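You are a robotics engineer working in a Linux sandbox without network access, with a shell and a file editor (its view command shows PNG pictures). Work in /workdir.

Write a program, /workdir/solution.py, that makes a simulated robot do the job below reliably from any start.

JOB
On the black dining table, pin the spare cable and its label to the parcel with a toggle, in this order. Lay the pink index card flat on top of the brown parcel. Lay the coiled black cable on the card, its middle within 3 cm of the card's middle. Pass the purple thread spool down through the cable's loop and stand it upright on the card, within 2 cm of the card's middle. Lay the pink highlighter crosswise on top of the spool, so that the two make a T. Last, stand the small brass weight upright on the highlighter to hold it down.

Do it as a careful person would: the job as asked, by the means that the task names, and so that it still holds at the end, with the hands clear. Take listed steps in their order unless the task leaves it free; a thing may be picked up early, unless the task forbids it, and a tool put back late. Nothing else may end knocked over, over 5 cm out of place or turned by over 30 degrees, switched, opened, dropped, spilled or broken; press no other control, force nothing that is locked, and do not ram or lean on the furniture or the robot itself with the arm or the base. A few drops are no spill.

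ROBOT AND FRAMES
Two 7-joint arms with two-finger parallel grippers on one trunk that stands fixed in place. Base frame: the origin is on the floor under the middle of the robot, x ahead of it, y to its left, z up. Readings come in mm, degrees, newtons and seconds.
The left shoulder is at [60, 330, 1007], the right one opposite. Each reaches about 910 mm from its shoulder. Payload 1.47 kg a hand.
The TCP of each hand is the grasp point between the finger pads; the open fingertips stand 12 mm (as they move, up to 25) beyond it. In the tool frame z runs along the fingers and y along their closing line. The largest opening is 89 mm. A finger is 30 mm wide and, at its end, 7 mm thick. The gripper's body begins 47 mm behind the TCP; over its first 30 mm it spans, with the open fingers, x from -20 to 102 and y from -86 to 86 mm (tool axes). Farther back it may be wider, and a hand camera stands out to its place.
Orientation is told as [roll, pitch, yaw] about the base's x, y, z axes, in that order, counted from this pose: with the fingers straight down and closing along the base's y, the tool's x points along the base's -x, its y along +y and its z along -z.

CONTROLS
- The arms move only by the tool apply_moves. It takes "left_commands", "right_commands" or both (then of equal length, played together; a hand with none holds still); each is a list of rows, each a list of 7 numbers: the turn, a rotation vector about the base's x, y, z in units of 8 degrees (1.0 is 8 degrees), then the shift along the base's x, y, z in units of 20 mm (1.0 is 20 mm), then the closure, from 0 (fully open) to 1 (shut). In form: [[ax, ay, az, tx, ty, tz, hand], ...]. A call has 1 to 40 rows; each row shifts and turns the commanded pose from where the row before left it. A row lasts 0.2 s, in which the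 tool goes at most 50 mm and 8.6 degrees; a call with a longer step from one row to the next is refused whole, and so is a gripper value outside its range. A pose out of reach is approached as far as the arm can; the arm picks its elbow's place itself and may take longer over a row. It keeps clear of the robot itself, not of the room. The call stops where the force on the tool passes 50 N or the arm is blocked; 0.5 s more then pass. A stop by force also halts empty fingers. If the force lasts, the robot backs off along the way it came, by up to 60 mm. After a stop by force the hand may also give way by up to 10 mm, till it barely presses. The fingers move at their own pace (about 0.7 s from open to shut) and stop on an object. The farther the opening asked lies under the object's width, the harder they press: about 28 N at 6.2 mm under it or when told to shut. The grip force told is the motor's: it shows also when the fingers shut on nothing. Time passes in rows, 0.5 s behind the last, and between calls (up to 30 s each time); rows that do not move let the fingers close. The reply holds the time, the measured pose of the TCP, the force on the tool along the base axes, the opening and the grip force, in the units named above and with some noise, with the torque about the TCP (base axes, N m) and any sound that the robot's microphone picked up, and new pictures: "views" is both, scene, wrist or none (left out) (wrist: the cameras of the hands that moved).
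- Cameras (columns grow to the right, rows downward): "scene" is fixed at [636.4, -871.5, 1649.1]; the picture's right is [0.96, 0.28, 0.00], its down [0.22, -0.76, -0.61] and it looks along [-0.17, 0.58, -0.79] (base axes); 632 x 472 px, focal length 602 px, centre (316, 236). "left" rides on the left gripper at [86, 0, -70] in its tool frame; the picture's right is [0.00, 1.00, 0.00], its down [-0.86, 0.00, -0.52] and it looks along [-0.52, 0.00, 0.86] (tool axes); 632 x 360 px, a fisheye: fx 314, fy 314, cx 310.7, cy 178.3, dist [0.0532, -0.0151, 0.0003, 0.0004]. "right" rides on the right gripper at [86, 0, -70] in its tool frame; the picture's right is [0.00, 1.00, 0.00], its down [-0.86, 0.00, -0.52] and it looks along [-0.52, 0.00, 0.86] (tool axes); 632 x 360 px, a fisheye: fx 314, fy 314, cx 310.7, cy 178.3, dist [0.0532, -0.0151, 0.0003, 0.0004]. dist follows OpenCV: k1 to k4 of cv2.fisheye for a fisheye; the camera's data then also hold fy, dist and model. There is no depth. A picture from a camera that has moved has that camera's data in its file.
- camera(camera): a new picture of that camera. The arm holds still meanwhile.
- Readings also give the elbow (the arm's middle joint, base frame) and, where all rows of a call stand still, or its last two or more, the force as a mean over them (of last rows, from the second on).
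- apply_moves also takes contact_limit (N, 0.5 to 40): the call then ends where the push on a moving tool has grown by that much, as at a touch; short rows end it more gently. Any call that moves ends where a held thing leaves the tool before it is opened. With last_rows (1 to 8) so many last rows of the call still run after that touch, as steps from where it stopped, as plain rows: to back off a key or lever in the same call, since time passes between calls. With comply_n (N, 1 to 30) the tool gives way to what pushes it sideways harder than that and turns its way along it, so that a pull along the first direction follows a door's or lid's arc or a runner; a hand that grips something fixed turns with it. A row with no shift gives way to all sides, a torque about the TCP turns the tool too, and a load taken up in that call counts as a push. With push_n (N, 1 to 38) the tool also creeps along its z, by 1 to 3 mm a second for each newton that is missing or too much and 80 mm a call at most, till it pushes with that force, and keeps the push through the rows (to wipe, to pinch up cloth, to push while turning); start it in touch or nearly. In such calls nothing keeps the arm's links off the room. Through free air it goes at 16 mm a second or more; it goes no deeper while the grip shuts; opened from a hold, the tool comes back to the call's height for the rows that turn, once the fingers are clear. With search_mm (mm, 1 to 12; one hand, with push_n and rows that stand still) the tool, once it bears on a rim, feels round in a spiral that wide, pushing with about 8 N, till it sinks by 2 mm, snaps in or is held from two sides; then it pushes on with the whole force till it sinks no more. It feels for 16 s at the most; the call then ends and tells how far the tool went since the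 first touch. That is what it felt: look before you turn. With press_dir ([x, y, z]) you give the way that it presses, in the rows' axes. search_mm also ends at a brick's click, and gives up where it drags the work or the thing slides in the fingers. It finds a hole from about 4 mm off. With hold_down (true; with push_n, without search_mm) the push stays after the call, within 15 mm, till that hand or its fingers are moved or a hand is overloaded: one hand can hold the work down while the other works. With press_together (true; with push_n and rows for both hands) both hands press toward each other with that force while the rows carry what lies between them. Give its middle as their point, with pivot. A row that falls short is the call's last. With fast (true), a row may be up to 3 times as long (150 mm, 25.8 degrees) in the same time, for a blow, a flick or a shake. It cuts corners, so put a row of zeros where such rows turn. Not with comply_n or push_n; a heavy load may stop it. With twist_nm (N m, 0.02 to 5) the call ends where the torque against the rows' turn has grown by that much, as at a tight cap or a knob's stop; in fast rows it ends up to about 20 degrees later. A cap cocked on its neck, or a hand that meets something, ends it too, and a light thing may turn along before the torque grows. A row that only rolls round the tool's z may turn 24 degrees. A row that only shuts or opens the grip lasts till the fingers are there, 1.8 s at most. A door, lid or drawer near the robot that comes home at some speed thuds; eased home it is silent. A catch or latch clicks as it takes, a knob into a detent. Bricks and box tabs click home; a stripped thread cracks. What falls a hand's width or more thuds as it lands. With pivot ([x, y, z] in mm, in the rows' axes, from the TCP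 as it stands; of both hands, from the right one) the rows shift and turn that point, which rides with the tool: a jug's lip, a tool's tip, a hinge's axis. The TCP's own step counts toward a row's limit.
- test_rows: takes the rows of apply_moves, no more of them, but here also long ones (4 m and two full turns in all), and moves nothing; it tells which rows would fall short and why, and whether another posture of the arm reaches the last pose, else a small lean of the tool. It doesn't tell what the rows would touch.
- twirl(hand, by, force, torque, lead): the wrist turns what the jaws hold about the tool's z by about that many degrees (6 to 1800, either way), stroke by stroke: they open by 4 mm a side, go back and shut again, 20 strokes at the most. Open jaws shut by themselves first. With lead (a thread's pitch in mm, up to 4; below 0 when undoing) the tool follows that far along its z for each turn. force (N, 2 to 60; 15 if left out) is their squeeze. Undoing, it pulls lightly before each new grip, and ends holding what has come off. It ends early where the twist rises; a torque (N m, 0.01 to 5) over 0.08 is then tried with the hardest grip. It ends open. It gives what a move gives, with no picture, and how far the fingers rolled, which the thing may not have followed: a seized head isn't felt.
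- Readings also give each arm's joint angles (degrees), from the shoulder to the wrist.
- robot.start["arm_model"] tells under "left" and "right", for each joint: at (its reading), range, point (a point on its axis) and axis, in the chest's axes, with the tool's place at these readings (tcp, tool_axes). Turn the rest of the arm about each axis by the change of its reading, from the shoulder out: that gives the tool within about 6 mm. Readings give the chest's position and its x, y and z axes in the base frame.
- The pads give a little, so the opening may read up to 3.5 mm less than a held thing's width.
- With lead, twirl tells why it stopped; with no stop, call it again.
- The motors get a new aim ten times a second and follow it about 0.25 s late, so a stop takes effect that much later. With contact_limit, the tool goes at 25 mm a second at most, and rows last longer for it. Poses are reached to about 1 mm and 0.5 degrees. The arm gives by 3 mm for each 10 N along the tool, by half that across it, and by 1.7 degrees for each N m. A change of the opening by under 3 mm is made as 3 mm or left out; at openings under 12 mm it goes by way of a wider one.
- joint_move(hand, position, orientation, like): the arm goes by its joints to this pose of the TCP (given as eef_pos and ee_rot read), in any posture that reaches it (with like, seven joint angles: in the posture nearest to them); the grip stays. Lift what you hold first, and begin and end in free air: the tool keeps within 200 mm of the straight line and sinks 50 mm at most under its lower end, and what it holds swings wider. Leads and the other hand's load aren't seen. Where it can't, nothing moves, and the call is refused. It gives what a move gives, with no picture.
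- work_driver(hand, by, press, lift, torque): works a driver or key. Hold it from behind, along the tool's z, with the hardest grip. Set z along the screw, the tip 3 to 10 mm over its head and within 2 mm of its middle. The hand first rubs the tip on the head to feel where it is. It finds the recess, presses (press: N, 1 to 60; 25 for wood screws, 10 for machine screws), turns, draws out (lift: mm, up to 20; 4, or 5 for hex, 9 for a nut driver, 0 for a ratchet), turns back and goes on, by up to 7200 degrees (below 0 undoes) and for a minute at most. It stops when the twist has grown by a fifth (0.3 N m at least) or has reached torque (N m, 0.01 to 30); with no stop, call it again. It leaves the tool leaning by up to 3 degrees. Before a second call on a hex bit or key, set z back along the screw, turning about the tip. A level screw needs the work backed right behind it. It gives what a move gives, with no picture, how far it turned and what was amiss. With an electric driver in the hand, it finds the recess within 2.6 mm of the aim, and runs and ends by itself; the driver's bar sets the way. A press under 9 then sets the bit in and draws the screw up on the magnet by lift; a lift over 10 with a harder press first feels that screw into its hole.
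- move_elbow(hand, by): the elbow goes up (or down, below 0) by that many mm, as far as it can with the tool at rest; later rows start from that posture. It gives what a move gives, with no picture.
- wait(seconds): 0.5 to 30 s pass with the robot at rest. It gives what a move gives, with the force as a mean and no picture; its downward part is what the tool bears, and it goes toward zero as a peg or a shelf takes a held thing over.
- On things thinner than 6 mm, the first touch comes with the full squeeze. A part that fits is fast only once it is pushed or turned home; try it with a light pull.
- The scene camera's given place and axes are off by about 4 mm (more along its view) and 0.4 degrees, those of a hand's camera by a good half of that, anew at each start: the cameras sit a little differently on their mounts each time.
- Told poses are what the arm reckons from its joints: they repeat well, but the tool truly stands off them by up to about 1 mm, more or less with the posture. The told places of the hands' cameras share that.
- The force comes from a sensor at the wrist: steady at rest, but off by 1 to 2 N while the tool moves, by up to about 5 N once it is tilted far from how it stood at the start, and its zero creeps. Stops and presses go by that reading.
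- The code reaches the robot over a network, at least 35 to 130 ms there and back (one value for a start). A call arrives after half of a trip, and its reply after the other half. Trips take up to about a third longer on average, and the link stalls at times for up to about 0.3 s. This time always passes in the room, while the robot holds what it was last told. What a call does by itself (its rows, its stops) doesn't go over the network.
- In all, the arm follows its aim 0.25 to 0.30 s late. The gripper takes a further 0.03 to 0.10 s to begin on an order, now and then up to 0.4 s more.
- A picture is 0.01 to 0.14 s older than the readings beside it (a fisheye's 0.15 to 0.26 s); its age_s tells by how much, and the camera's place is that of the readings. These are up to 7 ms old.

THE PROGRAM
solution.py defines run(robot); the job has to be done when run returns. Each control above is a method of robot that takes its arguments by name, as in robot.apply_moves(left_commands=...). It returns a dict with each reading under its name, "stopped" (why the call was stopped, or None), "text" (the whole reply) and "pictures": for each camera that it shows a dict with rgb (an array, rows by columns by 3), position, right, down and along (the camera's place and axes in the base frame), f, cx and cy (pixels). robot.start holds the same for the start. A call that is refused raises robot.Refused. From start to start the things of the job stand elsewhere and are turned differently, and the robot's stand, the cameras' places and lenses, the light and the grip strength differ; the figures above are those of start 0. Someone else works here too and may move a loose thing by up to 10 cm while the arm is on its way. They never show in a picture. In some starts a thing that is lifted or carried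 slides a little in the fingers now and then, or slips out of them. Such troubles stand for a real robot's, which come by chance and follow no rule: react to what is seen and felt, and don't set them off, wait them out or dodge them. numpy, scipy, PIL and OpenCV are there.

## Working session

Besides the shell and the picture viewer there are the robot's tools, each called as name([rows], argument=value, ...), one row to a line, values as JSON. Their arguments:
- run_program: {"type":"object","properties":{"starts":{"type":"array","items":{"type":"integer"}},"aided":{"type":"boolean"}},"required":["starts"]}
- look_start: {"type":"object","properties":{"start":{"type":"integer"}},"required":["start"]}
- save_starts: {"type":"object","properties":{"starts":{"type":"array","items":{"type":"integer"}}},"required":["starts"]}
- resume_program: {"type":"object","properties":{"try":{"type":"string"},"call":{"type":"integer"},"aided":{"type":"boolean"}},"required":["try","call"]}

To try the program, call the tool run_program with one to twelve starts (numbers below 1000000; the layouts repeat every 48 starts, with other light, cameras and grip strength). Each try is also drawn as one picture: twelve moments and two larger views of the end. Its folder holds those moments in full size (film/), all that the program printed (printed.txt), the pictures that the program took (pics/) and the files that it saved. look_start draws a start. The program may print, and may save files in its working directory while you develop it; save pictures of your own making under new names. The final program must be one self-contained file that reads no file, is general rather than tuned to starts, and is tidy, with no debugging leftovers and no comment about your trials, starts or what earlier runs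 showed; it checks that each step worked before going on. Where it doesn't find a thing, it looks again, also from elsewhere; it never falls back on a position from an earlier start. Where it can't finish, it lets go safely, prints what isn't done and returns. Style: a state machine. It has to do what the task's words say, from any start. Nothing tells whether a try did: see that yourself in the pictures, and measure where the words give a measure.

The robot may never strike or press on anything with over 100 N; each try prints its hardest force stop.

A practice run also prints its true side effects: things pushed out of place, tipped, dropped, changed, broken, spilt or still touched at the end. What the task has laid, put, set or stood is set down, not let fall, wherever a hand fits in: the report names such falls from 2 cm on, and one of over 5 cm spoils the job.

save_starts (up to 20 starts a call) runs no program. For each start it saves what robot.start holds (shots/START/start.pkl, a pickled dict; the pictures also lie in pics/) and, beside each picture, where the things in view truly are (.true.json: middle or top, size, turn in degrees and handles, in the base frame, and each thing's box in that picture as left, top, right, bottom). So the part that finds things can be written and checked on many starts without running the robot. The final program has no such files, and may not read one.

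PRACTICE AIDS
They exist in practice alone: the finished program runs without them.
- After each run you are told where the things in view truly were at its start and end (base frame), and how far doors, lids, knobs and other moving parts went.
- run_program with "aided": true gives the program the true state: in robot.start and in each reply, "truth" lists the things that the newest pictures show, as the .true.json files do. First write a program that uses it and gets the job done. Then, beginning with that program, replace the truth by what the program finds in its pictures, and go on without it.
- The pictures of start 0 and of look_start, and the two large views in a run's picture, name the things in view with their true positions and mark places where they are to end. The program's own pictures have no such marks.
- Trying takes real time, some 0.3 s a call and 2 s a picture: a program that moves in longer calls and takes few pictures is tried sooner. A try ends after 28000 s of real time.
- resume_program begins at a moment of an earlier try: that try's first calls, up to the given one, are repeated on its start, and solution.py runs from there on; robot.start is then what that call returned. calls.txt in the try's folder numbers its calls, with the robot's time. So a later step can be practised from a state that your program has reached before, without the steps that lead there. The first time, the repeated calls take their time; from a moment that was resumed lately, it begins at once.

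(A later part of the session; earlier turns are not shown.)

View /workdir/view/a.png

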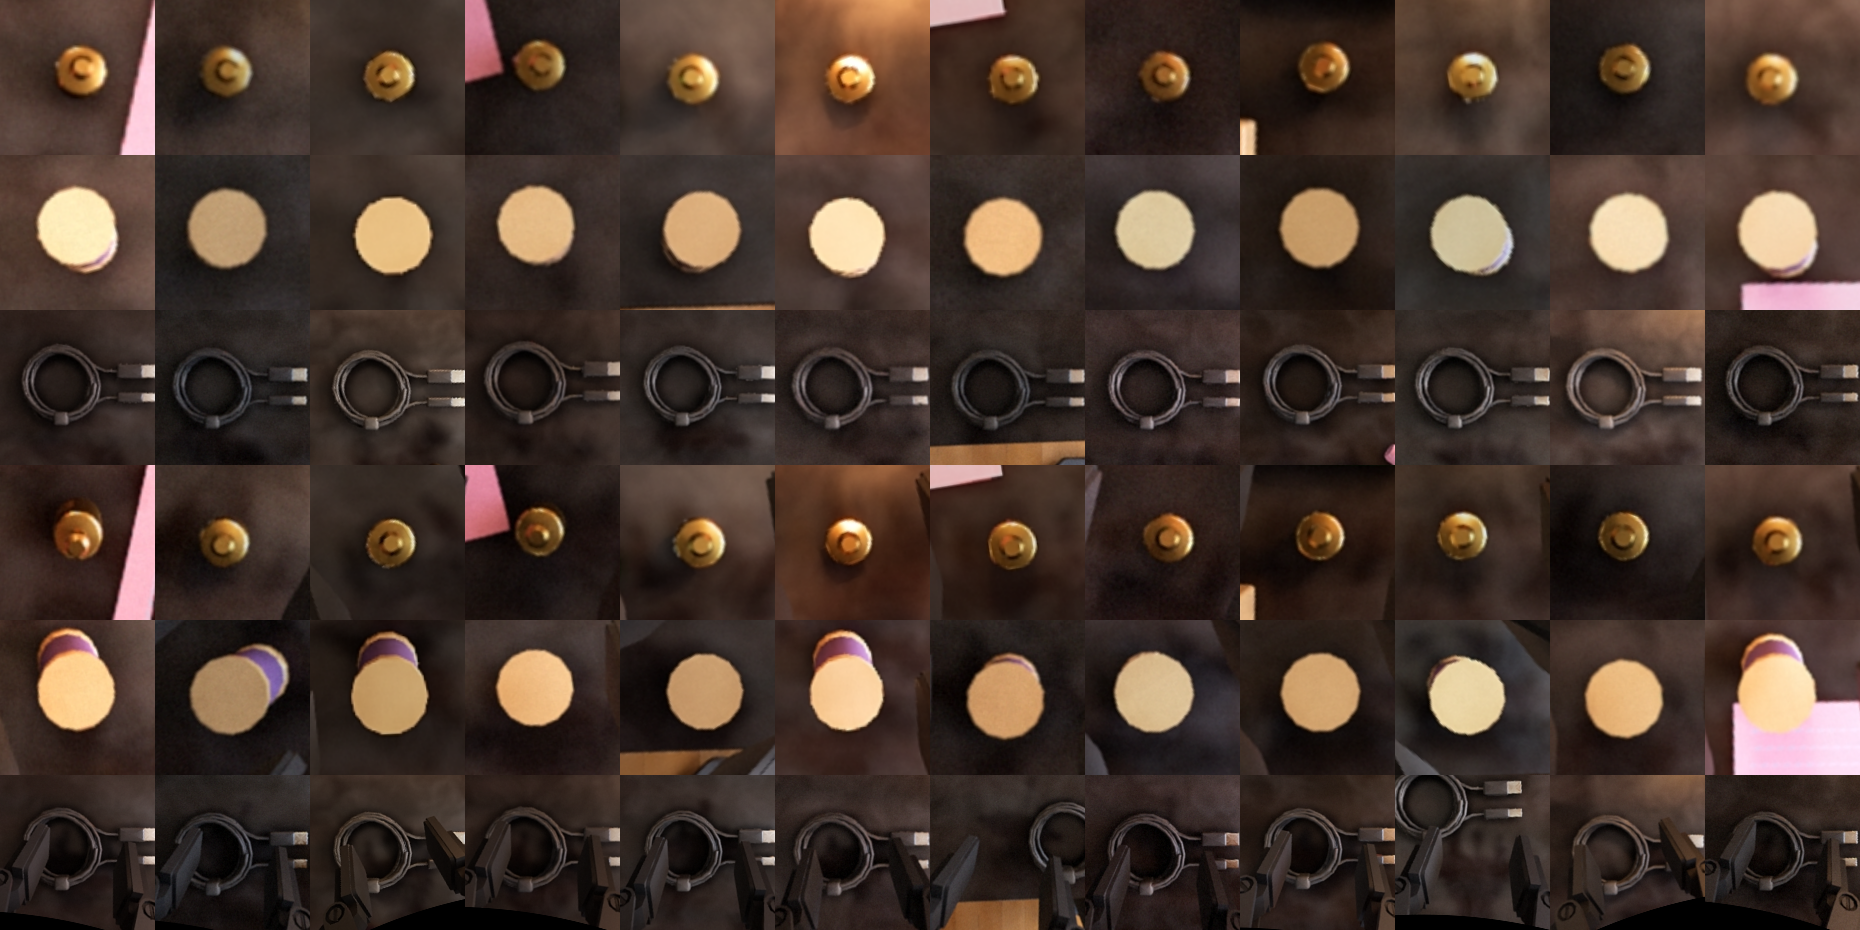

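```bash
cd /workdir && ls -la . dev && cat dev/core.py && cat dev/sight.py
```

```text
.:
total 48
drwxr-xr-x  8 agent agent 4096 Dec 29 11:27 .
drwxr-xr-x 22 root  root  4096 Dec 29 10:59 ..
drwxr-xr-x  3 agent agent 4096 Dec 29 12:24 dev
drwxr-xr-x  2 agent agent 4096 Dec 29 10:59 pics
drwxr-xr-x 21 agent agent 4096 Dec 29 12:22 runs
drwxr-xr-x 50 agent agent 4096 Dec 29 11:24 shots
-rw-r--r--  1 agent agent 8443 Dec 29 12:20 solution.py
drwxr-xr-x  3 agent agent 4096 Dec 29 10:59 start0
drwxr-xr-x  2 agent agent 4096 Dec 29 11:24 view

dev:
total 76
drwxr-xr-x 3 agent agent 4096 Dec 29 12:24 .
drwxr-xr-x 8 agent agent 4096 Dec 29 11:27 ..
drwxr-xr-x 2 agent agent 4096 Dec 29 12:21 __pycache__
-rw-r--r-- 1 agent agent 5378 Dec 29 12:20 core.py
-rw-r--r-- 1 agent agent  665 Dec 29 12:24 data.py
-rw-r--r-- 1 agent agent 1421 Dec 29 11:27 e1.py
-rw-r--r-- 1 agent agent 1756 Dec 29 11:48 e2.py
-rw-r--r-- 1 agent agent 1066 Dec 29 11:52 e3.py
-rw-r--r-- 1 agent agent 1266 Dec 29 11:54 e4.py
-rw-r--r-- 1 agent agent  915 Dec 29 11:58 e5.py
-rw-r--r-- 1 agent agent 2476 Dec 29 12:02 e6.py
-rw-r--r-- 1 agent agent 2304 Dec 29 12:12 e7.py
-rw-r--r-- 1 agent agent 2255 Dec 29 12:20 e8.py
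-rw-r--r-- 1 agent agent 6188 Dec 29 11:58 lib0.py
-rw-r--r-- 1 agent agent  485 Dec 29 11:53 m.py
-rw-r--r-- 1 agent agent  665 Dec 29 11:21 mont.py
-rw-r--r-- 1 agent agent  850 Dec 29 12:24 sight.py
import itertools

import cv2
import numpy as np
from scipy.spatial.transform import Rotation

# ---------------------------------------------------------------- geometry

UP = np.array([0.0, 0.0, 1.0])
TOOL_AT_REST = np.diag([-1.0, 1.0, -1.0])
SIDES = ("left", "right")


def about(axis, degrees):
    """Rotation matrices about the x, y or z axis (0, 1, 2), for one angle or an array of them."""
    a = np.radians(degrees)
    i, j = (axis + 1) % 3, (axis + 2) % 3
    m = np.zeros(np.shape(a) + (3, 3))
    m[..., axis, axis] = 1
    m[..., i, i] = m[..., j, j] = np.cos(a)
    m[..., j, i], m[..., i, j] = np.sin(a), -np.sin(a)
    return m


def wrap(degrees, period=360.0):
    return (degrees + period / 2) % period - period / 2


def way(degrees):
    """The level unit vector with this heading."""
    return about(2, degrees)[..., 0]


def heading_of(vector):
    return float(np.degrees(np.arctan2(vector[1], vector[0])))


def at_height(point, z):
    return np.array([point[0], point[1], z], float)


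def apart(a, b):
    """The distance of two points as seen from above."""
    return float(np.hypot(a[0] - b[0], a[1] - b[1]))


def leaning(heading, lean, roll=0.0):
    """Tool axes with the fingertips swung from straight down toward a heading, the camera ahead of them."""
    return about(2, heading) @ about(1, -lean) @ np.diag([1.0, -1.0, -1.0]) @ about(2, roll)


class Pose:
    """A frame: its origin p and its axes, the columns of R."""

    def __init__(self, p, R):
        self.p, self.R = np.array(p, float), np.array(R, float)

    def __matmul__(self, other):
        return Pose(self.out(other.p), self.R @ other.R)

    def __add__(self, shift):
        return Pose(self.p + shift, self.R)

    def inverse(self):
        return Pose(-self.R.T @ self.p, self.R.T)

    def out(self, points):
        return np.asarray(points, float) @ self.R.T + self.p

    def into(self, points):
        return (np.asarray(points, float) - self.p) @ self.R

    def turn_to(self, other):
        return Rotation.from_matrix(other.R @ self.R.T).as_rotvec(degrees=True)

    def toward(self, other, share):
        turn = Rotation.from_rotvec(self.turn_to(other) * share, degrees=True).as_matrix()
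        return Pose(self.p + (other.p - self.p) * share, turn @ self.R)


# ---------------------------------------------------------------- the robot

OPEN = 89.0
FINGER_HALF_WIDTH, FINGER_THICKNESS = 15.0, 7.0
CAMERA_IN_TOOL = np.array([86.0, 0.0, -70.0])
CAMERA_TILT = 31.0


def tip_reach(gap):
    """How far the fingertips stand beyond the TCP: they ride on links of 55 mm."""
    return np.sqrt(55.0 ** 2 - (gap / 2 - 9.0) ** 2) - 29.3


class Chain:
    """Closed-form kinematics of one arm, from the model that the robot tells."""

    def __init__(self, model, chest):
        points, axes = np.array(model["point"]), np.array(model["axis"])
        frame, origins, signs = Pose(np.zeros(3), np.eye(3)), [], []
        for point, axis, reading in zip(points, axes, model["at"]):
            origins.append(frame.out(point))
            signs.append(np.sign((frame.R @ axis).sum()))
            back = Rotation.from_rotvec(-reading * axis / np.linalg.norm(axis), degrees=True).as_matrix()
            frame = frame @ Pose(point - back @ point, back)
        tool = frame @ Pose(model["tcp"], np.transpose(model["tool_axes"]))
        self.signs, self.limits, self.tool_axes = np.array(signs), np.array(model["range"]), np.round(tool.R)
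        self.shoulder = origins[1] + chest
        self.upper, self.fore, self.hand = origins[3] - origins[1], origins[5] - origins[3], tool.p - origins[5]

    def postures(self, pose, slack=8.0):
        """All postures at a pose, in steps of the last joint: joint angles, elbows and wrists."""
        q7 = np.tile(np.arange(-168.0, 169.0, 4.0), 2)
        hand = pose.R @ self.tool_axes.T @ about(2, -q7)
        wrist = pose.p - hand @ self.hand
        span = wrist - self.shoulder
        a, b, length = np.linalg.norm(self.upper), np.linalg.norm(self.fore), np.linalg.norm(span, axis=1)
        straight = np.arctan2(self.upper[0], self.upper[2]) - np.arctan2(self.fore[0], self.fore[2])
        q4 = np.degrees(straight + np.arccos(np.clip((length ** 2 - a * a - b * b) / (2 * a * b), -1, 1)))
        in_fore, in_hand = about(1, -q4) @ self.upper + self.fore, np.einsum("nij,ni->nj", hand, span)
        sine = -in_hand[:, 1] / in_fore[:, 0]
        q5 = np.degrees(np.arcsin(np.clip(sine, -1, 1)))
        q5[len(q5) // 2:] = wrap(180 - q5[len(q5) // 2:])
        q6 = wrap(np.degrees(np.arctan2(in_fore[:, 0] * np.cos(np.radians(q5)), in_fore[:, 2])
                             - np.arctan2(in_hand[:, 0], in_hand[:, 2])))
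        upper = hand @ about(1, -q6) @ about(2, -q5) @ about(1, -q4)
        lean = np.where(upper[:, 0, 2] < 0, -1.0, 1.0)
        q1 = np.degrees(np.arctan2(lean * upper[:, 1, 2], lean * upper[:, 0, 2]))
        q2 = lean * np.degrees(np.arccos(np.clip(upper[:, 2, 2], -1, 1)))
        q3 = np.degrees(np.arctan2(lean * upper[:, 2, 1], -lean * upper[:, 2, 0]))
        joints = np.stack([q1, q2, q3, q4, q5, q6, q7], 1) * self.signs
        good = ((length < a + b - slack) & (np.abs(sine) < 1)
                & (joints > self.limits[:, 0] + 8).all(1) & (joints < self.limits[:, 1] - 8).all(1))
        return joints[good], (self.shoulder + upper @ self.upper)[good], wrist[good]
# ---------------------------------------------------------------- pictures

class View:
    """One picture with its camera."""

    def __init__(self, picture):
        self.data = picture
        self.rgb = np.asarray(picture["rgb"], np.float32)
        self.pose = Pose(picture["position"], np.column_stack([picture[k] for k in ("right", "down", "along")]))

    def pixels(self, points):
        c = self.data
        x, y, z = np.moveaxis(self.pose.into(points), -1, 0)
        if c.get("model") == "fisheye":
            r = np.hypot(x, y) + 1e-9
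            angle = np.arctan2(r, z)
            scale = angle * np.polyval([*c["dist"][::-1], 1.0], angle ** 2) / r
        else:
            scale = 1 / np.maximum(z, 1e-3)
        return np.stack([c["cx"] + c["f"] * x * scale, c["cy"] + c.get("fy", c["f"]) * y * scale], -1).astype(np.float32)
```

```bash
cd /workdir && cat dev/lib0.py && cat dev/data.py dev/mont.py dev/m.py
```

```text
import numpy as np, cv2, pickle, json, time, os
from scipy.spatial.transform import Rotation as Rot
R0=np.diag([-1.,1.,-1.])
Z=np.array([0,0,1.])
def rpy2R(r): return Rot.from_euler('xyz',r,degrees=True).as_matrix()@R0
def R2rpy(R): return Rot.from_matrix(R@R0).as_euler('xyz',degrees=True)
def lean_R(psi,th,roll=0):
    psi,th=np.radians([psi,th]); h=np.array([np.cos(psi),np.sin(psi),0])
    z=h*np.sin(th)-Z*np.cos(th); x=h*np.cos(th)+Z*np.sin(th)
    return np.column_stack([x,np.cross(z,x),z])@Rot.from_euler('z',roll,degrees=True).as_matrix()
def tip(gap): 
    s=35.465-(88.9-gap)/2
    return 12+np.sqrt(55**2-s*s)-42.04
class Bot:
    def __init__(s,robot):
        s.r=robot; s.last=robot.start; s.grip={'left':0.,'right':0.}; s.pics=[]; s.truth={}
        s.note(robot.start)
    def note(s,o):
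        if 'left_eef_pos' in o: s.last=o
        for t in o.get('truth',[]) or []:
            s.truth[t['name']]=t
        for c,p in (o.get('pictures') or {}).items():
            s.pics.append(dict(cam=c,pic=p,read={k:v for k,v in s.last.items() if k not in('pictures','text','arm_model')},truth=o.get('truth')))
        return o
    def pose(s,h): return np.array(s.last[h+'_eef_pos'],float),rpy2R(s.last[h+'_ee_rot'])
    def rows(s,p0,Ra,p1,Rb,g,step=40,turn=8):
        rv=Rot.from_matrix(Rb@Ra.T).as_rotvec(degrees=True); d=np.array(p1,float)-p0
        n=int(max(1,np.ceil(np.linalg.norm(d)/step),np.ceil(np.linalg.norm(rv)/turn)))
        return [list(rv/n/8)+list(d/n/20)+[g] for _ in range(n)]
    def send(s,h,rows,**kw):
        for i in range(0,len(rows),40):
            o=s.note(s.r.apply_moves(**{h+'_commands':[[float(x) for x in r] for r in rows[i:i+40]]},**kw))
            if o['stopped']: print('  stopped',o['stopped']); break
        return o
    def go(s,h,p,R=None,step=40,turn=8,**kw):
        p0,Ra=s.pose(h)
        if R is None: R=Ra
        o=s.send(h,s.rows(p0,Ra,p,R,s.grip[h],step,turn),**kw)
        p1,Rb=s.pose(h)
        print('go',h,np.round(p,1),'err',np.round(p1-p,1),round(np.degrees(Rot.from_matrix(Rb@R.T).magnitude()),2),'q',o[h+'_joint angles'],'F',o[h+'_ft_force'],'gap',o[h+'_finger_gap'],'t',o['clock'])
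        return o
    def jgo(s,h,p,R,like=None):
        kw={} if like is None else dict(like=[float(x) for x in like])
        o=s.note(s.r.joint_move(hand=h,position=[float(x) for x in p],orientation=[float(x) for x in R2rpy(R)],**kw))
        p1,Rb=s.pose(h)
        print('jgo',h,np.round(p,1),'err',np.round(p1-p,1),round(np.degrees(Rot.from_matrix(Rb@R.T).magnitude()),2),'q',o[h+'_joint angles'],o['stopped'],'t',o['clock'])
        return o
    def hand(s,h,g):
        s.grip[h]=g
        o=s.send(h,[[0]*6+[g]])
        print('hand',h,round(g,3),o[h+'_finger_gap'],o[h+'_grasp_force'],'t',o['clock'])
        return o
    def cam(s,c): return s.note(s.r.camera(camera=c))
    def save(s): pickle.dump(s.pics,open('pics.pkl','wb'))
def tcp_for(c,floor,R,gap,clear=1.5):
    """TCP such that the pads' lowest corner is `clear` over floor and the chord of the pad at height c[2] is centred on c"""
    x,z=R[:,0],R[:,2]; t=tip(gap)
    s,co=x[2],-z[2]
    corner=z*t-x*15*np.sign(s if abs(s)>1e-6 else 1)
    h=np.array([x[0],x[1],0]); h/=np.linalg.norm(h)
    d=c[2]-floor-clear
    front=min(d*co/max(s,1e-6),30*co+(d-30*s)*(-s/co)) if s>1e-6 else 30
    back=-d*s/co
    mid=(front+back)/2
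    cw=np.array([c[0],c[1],floor+clear])-h*mid
    return cw-corner
def show(b,*names):
    for n in names:
        t=b.truth[n]; print('   T',n,t['centre'],t['yaw'],t['tilt'],t['foot_top_z'],t['size'])
def project(c,P):
    P=np.asarray(P,float); d=P-c['position']
    x,y,z=d@c['right'],d@c['down'],d@c['along']
    if c.get('model')=='fisheye':
        r=np.hypot(x,y)+1e-9; t=np.arctan2(r,z); k=c['dist']; t2=t*t
        s=t*(1+t2*(k[0]+t2*(k[1]+t2*(k[2]+t2*k[3]))))/r
        return np.stack([c['cx']+c['f']*x*s,c['cy']+c['fy']*y*s],-1)
    z=np.maximum(z,1e-3)
    return np.stack([c['cx']+c['f']*x/z,c['cy']+c['f']*y/z],-1)
def topview(c,z,x0,x1,y0,y1,res=2):
    X,Y=np.meshgrid(np.arange(x1,x0,-res),np.arange(y1,y0,-res),indexing='ij')
    uv=project(c,np.stack([X,Y,np.full(X.shape,z)],-1)).astype(np.float32)
    return cv2.remap(c['rgb'],uv[...,0],uv[...,1],cv2.INTER_LINEAR)
def rod(a,t):
    K=np.array([[0,-a[2],a[1]],[a[2],0,-a[0]],[-a[1],a[0],0]])
    return np.eye(3)+np.sin(t)*K+(1-np.cos(t))*K@K
class Kin:
    def __init__(s,start,h):
        m=start['arm_model'][h]; c=np.array(start['chest position'])
        s.at=np.array(m['at']); s.rng=np.array(m['range']); s.pt=np.array(m['point'])+c; s.ax=np.array(m['axis'])
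        s.ax/=np.linalg.norm(s.ax,axis=1)[:,None]
        s.tcp=np.array(m['tcp'])+c; s.R=np.array(m['tool_axes']).T
    def fk(s,q):
        R=np.eye(3); t=np.zeros(3); P=[];A=[]
        for i in range(7):
            P.append(R@s.pt[i]+t); A.append(R@s.ax[i])
            Ri=rod(s.ax[i],np.radians(q[i]-s.at[i]))
            t=t+R@(s.pt[i]-Ri@s.pt[i]); R=R@Ri
        return R@s.tcp+t,R@s.R,np.array(P),np.array(A)
    def ik(s,p,R,q,n=60):
        q=np.array(q,float)
        for i in range(n):
            pp,RR,P,A=s.fk(q)
            e=np.r_[(p-pp)/300,Rot.from_matrix(R@RR.T).as_rotvec()]
            if np.linalg.norm(e)<1e-3: return q
            J=np.vstack([np.cross(A,pp-P).T/300,A.T])
            dq=J.T@np.linalg.solve(J@J.T+1e-3*np.eye(6),e)
            dq*=min(1,.4/np.abs(dq).max())
            q=np.clip(q+np.degrees(dq),s.rng[:,0]+3,s.rng[:,1]-3)
        return None
def drag(b,h,target,R,gap=40,f=8,dyaw=0):
    N='index card'; b.hand(h,1-gap/89)
    corner=R[:,2]*tip(gap)-R[:,0]*15*(R[2,0]>0.01)
    c=np.array(b.truth[N]['centre']); b.go(h,np.array([c[0],c[1],790])-corner,R); b.cam(h)
    c=np.array(b.truth[N]['centre']); p=np.array([c[0],c[1],742])-corner
    b.go(h,p+[0,0,20],R); b.go(h,p+[0,0,4],R,step=15)
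    b.go(h,p+[0,0,-4],R,step=1.5,contact_limit=2)
    b.send(h,[[0]*6+[b.grip[h]]]*5,push_n=f,press_dir=[0,0,-1])
    p,_=b.pose(h)
    R1=Rot.from_euler('z',dyaw,degrees=True).as_matrix()@R
    b.go(h,p+[target[0]-c[0],target[1]-c[1],0],R1,step=7,turn=3,push_n=f,press_dir=[0,0,-1])
    p1,_=b.pose(h)
    b.go(h,p1+[0,0,60],R1); b.cam(h); show(b,N)
import glob,json,cv2,numpy as np,re
def load_pic(f):
    c=json.load(open(f[:-4]+'.json'))
    for k in ('position','right','down','along','dist'):
        if k in c: c[k]=np.array(c[k],float)
    c['rgb']=cv2.imread(f)[...,::-1].copy(); c['file']=f
    return c
def truth(start):
    return {t['name'].split()[-1]:t for t in json.load(open('/workdir/shots/%d/pics/000_scene.true.json'%(start%48)))['things']}
def runs(n):
    ds=glob.glob('/workdir/runs/%03d_start*'%n)
    return sorted((int(re.findall(r'start(\d+)',d)[0]),d) for d in ds)
def pics(d,cam='*'): return sorted(glob.glob(d+'/pics/*_%s.png'%cam),key=lambda f:(int(f.split('/')[-1].split('_')[0]),f))
import cv2,sys,numpy as np
def mont(files,out,cols=3,scale=1.0,labels=None):
    ims=[]
    for i,f in enumerate(files):
        im=cv2.imread(f) if isinstance(f,str) else f.copy()
        if scale!=1: im=cv2.resize(im,None,fx=scale,fy=scale,interpolation=cv2.INTER_CUBIC if scale>1 else cv2.INTER_AREA)
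        if labels: cv2.putText(im,str(labels[i]),(4,16),0,0.55,(0,255,0),2)
        ims.append(im)
    h=max(i.shape[0] for i in ims); w=max(i.shape[1] for i in ims)
    rows=(len(ims)+cols-1)//cols
    M=np.zeros((rows*h,cols*w,3),np.uint8)
    for k,i in enumerate(ims): M[k//cols*h:k//cols*h+i.shape[0],k%cols*w:k%cols*w+i.shape[1]]=i
    cv2.imwrite(out,M)
#!/usr/bin/env python3
# usage: m.py run [cam] [first] [last] [cols] [scale]
import sys,glob; sys.path.insert(0,'/workdir/dev')
from mont import *
a=sys.argv[1:]+[None]*6
d=sorted(glob.glob('/workdir/runs/%03d_*'%int(a[0])))[0]
f=sorted(glob.glob(d+'/pics/*_%s.png'%(a[1] or '*')))
f=[x for x in f if int(a[2] or 1)<=int(x.split('/')[-1].split('_')[0])<=int(a[3] or 9999)]
mont(f,'/workdir/view/a.png',int(a[4] or 3),float(a[5] or 1),[x.split('/')[-1][:-4] for x in f]); print(len(f))
```

View /workdir/start0/pics/000_scene.png

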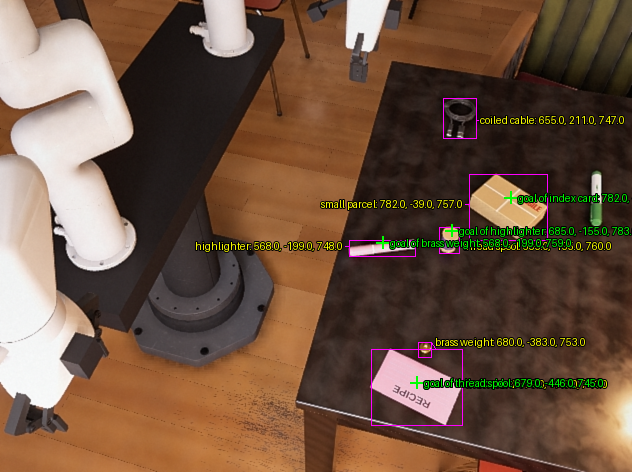

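```bash
cd /workdir && cat dev/e6.py dev/e7.py dev/e8.py; ls runs runs/011_start0/pics; cat shots/0/pics/000_scene.true.json | head -c 2500
```

```text
import io,contextlib
def run(robot):
    b=Bot(robot)
    b.jgo('right',[500,-200,950],lean_R(30,20),like=[0,0,0,110,0,60,0])
    b.jgo('left',[500,250,1000],lean_R(0,31),like=[0,0,0,110,0,60,0])
    h='left'; N='coiled cable'
    def quiet(): return contextlib.redirect_stdout(io.StringIO())
    for psi,th,side in [(0,20,1),(-20,45,1),(-45,30,-1),(-90,20,0)]:
      with quiet():
        R=lean_R(psi,th); b.hand(h,1-(32 if side else 89)/89)
        b.go(h,np.array(b.truth[N]['centre'])+[0,0,100],R); b.cam(h)
        t=b.truth[N]; a=np.radians(t['yaw']); c=np.array(t['centre'])-23*np.array([np.cos(a),np.sin(a),0])
        c=c-side*27*R[:,1]; c[2]=746
        p=tcp_for(c,740,R,12 if side else 66)
        b.go(h,p+[0,0,30],R); o1=b.go(h,p,R,step=3,contact_limit=3); b.cam(h); o=b.hand(h,1-(5 if side else 60)/89); b.cam(h)
      print(psi,th,side,o1['stopped'],o['left_finger_gap'],o['left_grasp_force']); print('   T',t); show(b,N)
      with quiet():
        o=b.go(h,p+[0,0,60],R,step=10); b.cam(h)
      print(o['left_finger_gap'],o['left_ft_force']); show(b,N)
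      with quiet():
        b.go(h,p+[0,0,4],R,step=10); b.go(h,p-[0,0,2],R,step=.7,contact_limit=1.5); b.hand(h,1-(24 if side else 80)/89); b.go(h,p+[0,0,60],R,step=10)
    b.go(h,[500,300,1000],lean_R(0,31))
    h='right'
    with quiet():
        T={k:np.array(v['centre']) for k,v in b.truth.items()}
        R=lean_R(58,22); p=tcp_for(T['highlighter'],740,R,17); b.hand(h,.5)
        b.go(h,p+[0,0,40],R); b.go(h,p,R,step=10); b.hand(h,1-12/89); b.go(h,p+[0,0,80],R,step=15)
        R=lean_R(0,22); c=T['thread spool']+[0,0,28]; p=tcp_for(c,780,R,17)
        b.go(h,p+[0,0,30],R);b.go(h,p+[0,0,4],R,step=10); b.go(h,p+[0,0,-3],R,step=.7,contact_limit=1.5)
        b.hand(h,1-24/89); b.go(h,p+[0,0,60],R,step=10); b.hand(h,.5)
        pw=tcp_for(T['brass weight']-[0,0,2],740,R,19,3)
        b.go(h,pw+[0,0,100],R); b.go(h,pw,R,step=10); b.hand(h,1-14/89); b.go(h,pw+[0,0,100],R,step=15)
    for off in [1,2,3,4,5,6,7]:
      with quiet():
        p=tcp_for(np.array([c[0],c[1]+off,797+11]),797,R,19,3)
        b.go(h,p+[0,0,20],R);b.go(h,p+[0,0,4],R,step=10); b.go(h,p+[0,0,3],R,step=10)
        b.go(h,p+[0,0,-3],R,step=.7,contact_limit=1.5); pp=b.pose(h)[0]
        b.hand(h,1-27/89); robot.wait(seconds=8); b.cam(h)
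      print(off,pp-p); show(b,'highlighter','brass weight')
      if b.truth['brass weight']['tilt']>10: break
      with quiet(): b.hand(h,1-14/89); b.go(h,pp+[0,0,20],R,step=10)
import io,contextlib
def quiet(): return contextlib.redirect_stdout(io.StringIO())
def run(robot):
    b=Bot(robot); h='right'
    with quiet():
        b.jgo('right',[500,-200,950],lean_R(30,20),like=[0,0,0,110,0,60,0])
        b.jgo('left',[500,350,1050],lean_R(0,31),like=[0,0,0,110,0,60,0])
        T={k:np.array(v['centre']) for k,v in b.truth.items()}
        R=lean_R(58,22); p=tcp_for(T['highlighter'],740,R,17); b.hand(h,.5)
        b.go(h,p+[0,0,40],R); b.go(h,p,R,step=10); b.hand(h,1-12/89); b.go(h,p+[0,0,80],R,step=15)
        R=lean_R(0,22); c=T['thread spool']+[0,0,28]; p=tcp_for(c,780,R,17)
        b.go(h,p+[0,0,30],R);b.go(h,p+[0,0,8],R,step=10)
    def rel(d,n=1,**kw):
        o=b.send(h,[[0,0,0]+list(np.array(d)/20/n)+[b.grip[h]]]*n,**kw); print('rel',d,n,np.round(b.pose(h)[0]-p,1),o['right_ee_rot'],o['right_ft_force'],o['stopped'] and 'stop'); return o
    for d in [[0,0,0]]*4+[[0,.3,0]]*4+[[0,-.3,0]]*4: rel(d)
    for i in range(3):
        b.note(robot.wait(seconds=1)); print('wait',np.round(b.pose(h)[0]-p,1))
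    for i in range(4): rel([0,0,-1],2)
    rel([0,0,-8],16,contact_limit=1.0)
    y0=b.pose(h)[0][1]; b.cam(h)
    with quiet(): b.hand(h,1-24/89)
    print('after open',np.round(b.pose(h)[0]-p,1)); b.cam(h)
    with quiet():
        b.go(h,p+[0,0,60],R,step=10); b.hand(h,.5)
        pw=tcp_for(T['brass weight']-[0,0,2],740,R,19,3)
        b.go(h,pw+[0,0,100],R); b.go(h,pw,R,step=10); b.hand(h,1-14/89); b.go(h,pw+[0,0,100],R,step=15)
    for off in [0,-.5,.5,-.8,.8,-1.1,1.1,-1.4,1.4,-1.7,1.7,-2,2]:
      with quiet():
        p=tcp_for(np.array([c[0],y0+off,797+11]),797,R,19,3)
        b.go(h,p+[0,0,10],R);b.go(h,p+[0,0,2],R,step=5)
        for i in range(4):
            e=p[1]-b.pose(h)[0][1]
            if abs(e)<.15: break
            rel([0,e,0])
        pa=b.pose(h)[0]
        rel([0,0,-6],12,contact_limit=1.0); pp=b.pose(h)[0]; F=b.last['right_ft_force']; b.cam(h)
        b.hand(h,1-27/89); pq=b.pose(h)[0]; b.cam(h); robot.wait(seconds=15); b.cam(h)
      print(off,i,'y-y0 before/touch/open',np.round([pa[1]-y0,pp[1]-y0,pq[1]-y0],1),'z',np.round(pp[2]-p[2],1),F); show(b,'highlighter','brass weight')
      if b.truth['brass weight']['centre'][2]<805: break
      with quiet(): b.hand(h,1-14/89); b.go(h,pp+[0,0,10],R,step=10)
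    b.save()
import io,contextlib,sys
sys.path.insert(0,'/workdir/dev')
import core
def quiet(): return contextlib.redirect_stdout(io.StringIO())
def run(robot):
    b=Bot(robot); rng=np.random.default_rng(int(abs(robot.start['left_eef_pos'][0])*10))
    ch={h:core.Chain(robot.start['arm_model'][h],robot.start['chest position']) for h in core.SIDES}
    def like(h,p,R):
        q,e,w=ch[h].postures(core.Pose(p,R))
        if not len(q): return None
        return q[np.argmin(-e[:,2]/3+np.abs(q[:,2])*.3+np.abs(q[:,4])*.3)]
    def view(h,cam,psi,th,tag,j=False):
        R=lean_R(psi,th); p=np.array(cam,float)-R@core.CAMERA_IN_TOOL
        q=like(h,p,R)
        if q is None: print('no',tag); return
        with quiet():
            if j: b.jgo(h,p,R,like=q)
            else: b.go(h,p,R)
        b.cam(h); b.pics[-1]['tag']=tag
    for h,s in (('left',1),('right',-1)):
        view(h,[430,s*330,1200],0,28,'near',True)
    for h,s in (('left',1),('right',-1)):
        view(h,[480,s*200,1200],0,55,'far')
        with quiet(): b.go(h,[350,s*420,1100],lean_R(0,31))
    b.cam('scene'); b.pics[-1]['tag']='scene'
    names=['index card','small parcel','coiled cable','thread spool','highlighter','brass weight']
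    for h,s in (('left',1),('right',-1)):
        used=False
        for n in names:
            c=np.array(b.truth[n]['centre'])
            if (c[1]>0)!=(s>0): continue
            psi=core.heading_of(c-ch[h].shoulder); top=b.truth[n]['foot_top_z'][1]
            if core.apart(c,ch[h].shoulder)<600: psi+=rng.uniform(-30,30)
            view(h,core.at_height(c-core.way(psi)*20+rng.uniform(-15,15,3),990),psi,31,'look '+n); used=True
            if n in names[2:]:
                th=rng.uniform(10,45) if core.apart(c,ch[h].shoulder)<720 else rng.uniform(35,45); R=lean_R(psi,th)
                p=core.at_height(c+rng.uniform(-3,3,3),top+25)-R[:,2]*25+R[:,0]*8
                with quiet(): b.hand(h,.45)
                view(h,p+R@core.CAMERA_IN_TOOL,psi,th,'hover '+n)
                with quiet(): b.hand(h,0); b.go(h,b.pose(h)[0]+[0,0,80])
        if used:
            with quiet(): b.go(h,[350,s*420,1100],lean_R(0,31))
    print([(k,v['centre'],v['size'],v['foot_top_z'],v['yaw']) for k,v in b.truth.items() if 'lamp' in k])
    b.save()
runs:
004_start3
005_start3
006_start3
007_start3
008_start3
009_start3
010_start3
011_start0
011_start10
011_start13
011_start15
011_start2
011_start24
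011_start28
011_start31
011_start34
011_start4
011_start47
011_start57

runs/011_start0/pics:
000_left.json
000_left.png
000_right.json
000_right.png
000_scene.json
000_scene.png
002_left.json
002_left.png
005_right.json
005_right.png
007_left.json
007_left.png
011_right.json
011_right.png
013_scene.json
013_scene.png
015_left.json
015_left.png
019_left.json
019_left.png
025_right.json
025_right.png
028_right.json
028_right.png
030_right.json
030_right.png
034_right.json
034_right.png
038_right.json
038_right.png
042_right.json
042_right.png
047_right.json
047_right.png
050_right.json
050_right.png
{"time_s": 0.0, "things": [{"name": "index card", "centre": [679.0, -446.0, 741.0], "size": [127.0, 76.0, 2.0], "yaw": 168.0, "tilt": 0, "foot_top_z": [740.0, 742.0], "box": [371, 349, 462, 425]}, {"name": "small parcel", "centre": [782.0, -39.0, 757.0], "size": [120.0, 80.0, 35.0], "yaw": -29.0, "tilt": 0, "foot_top_z": [740.0, 775.0], "box": [469, 174, 547, 240]}, {"name": "coiled cable", "centre": [655.0, 211.0, 747.0], "size": [112.0, 69.0, 14.0], "yaw": -90.0, "tilt": 0, "foot_top_z": [740.0, 754.0], "box": [443, 98, 476, 138]}, {"name": "thread spool", "centre": [685.0, -155.0, 760.0], "size": [30.0, 29.0, 40.0], "yaw": -113.0, "tilt": 0, "foot_top_z": [740.0, 780.0], "box": [439, 227, 459, 253]}, {"name": "highlighter", "centre": [568.0, -199.0, 748.0], "size": [122.0, 17.0, 17.0], "yaw": -155.0, "tilt": 0, "foot_top_z": [740.0, 757.0], "box": [349, 240, 415, 256]}, {"name": "brass weight", "centre": [680.0, -383.0, 753.0], "size": [19.0, 19.0, 27.0], "yaw": 156.0, "tilt": 0, "foot_top_z": [740.0, 767.0], "box": [418, 342, 431, 357]}]}
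```

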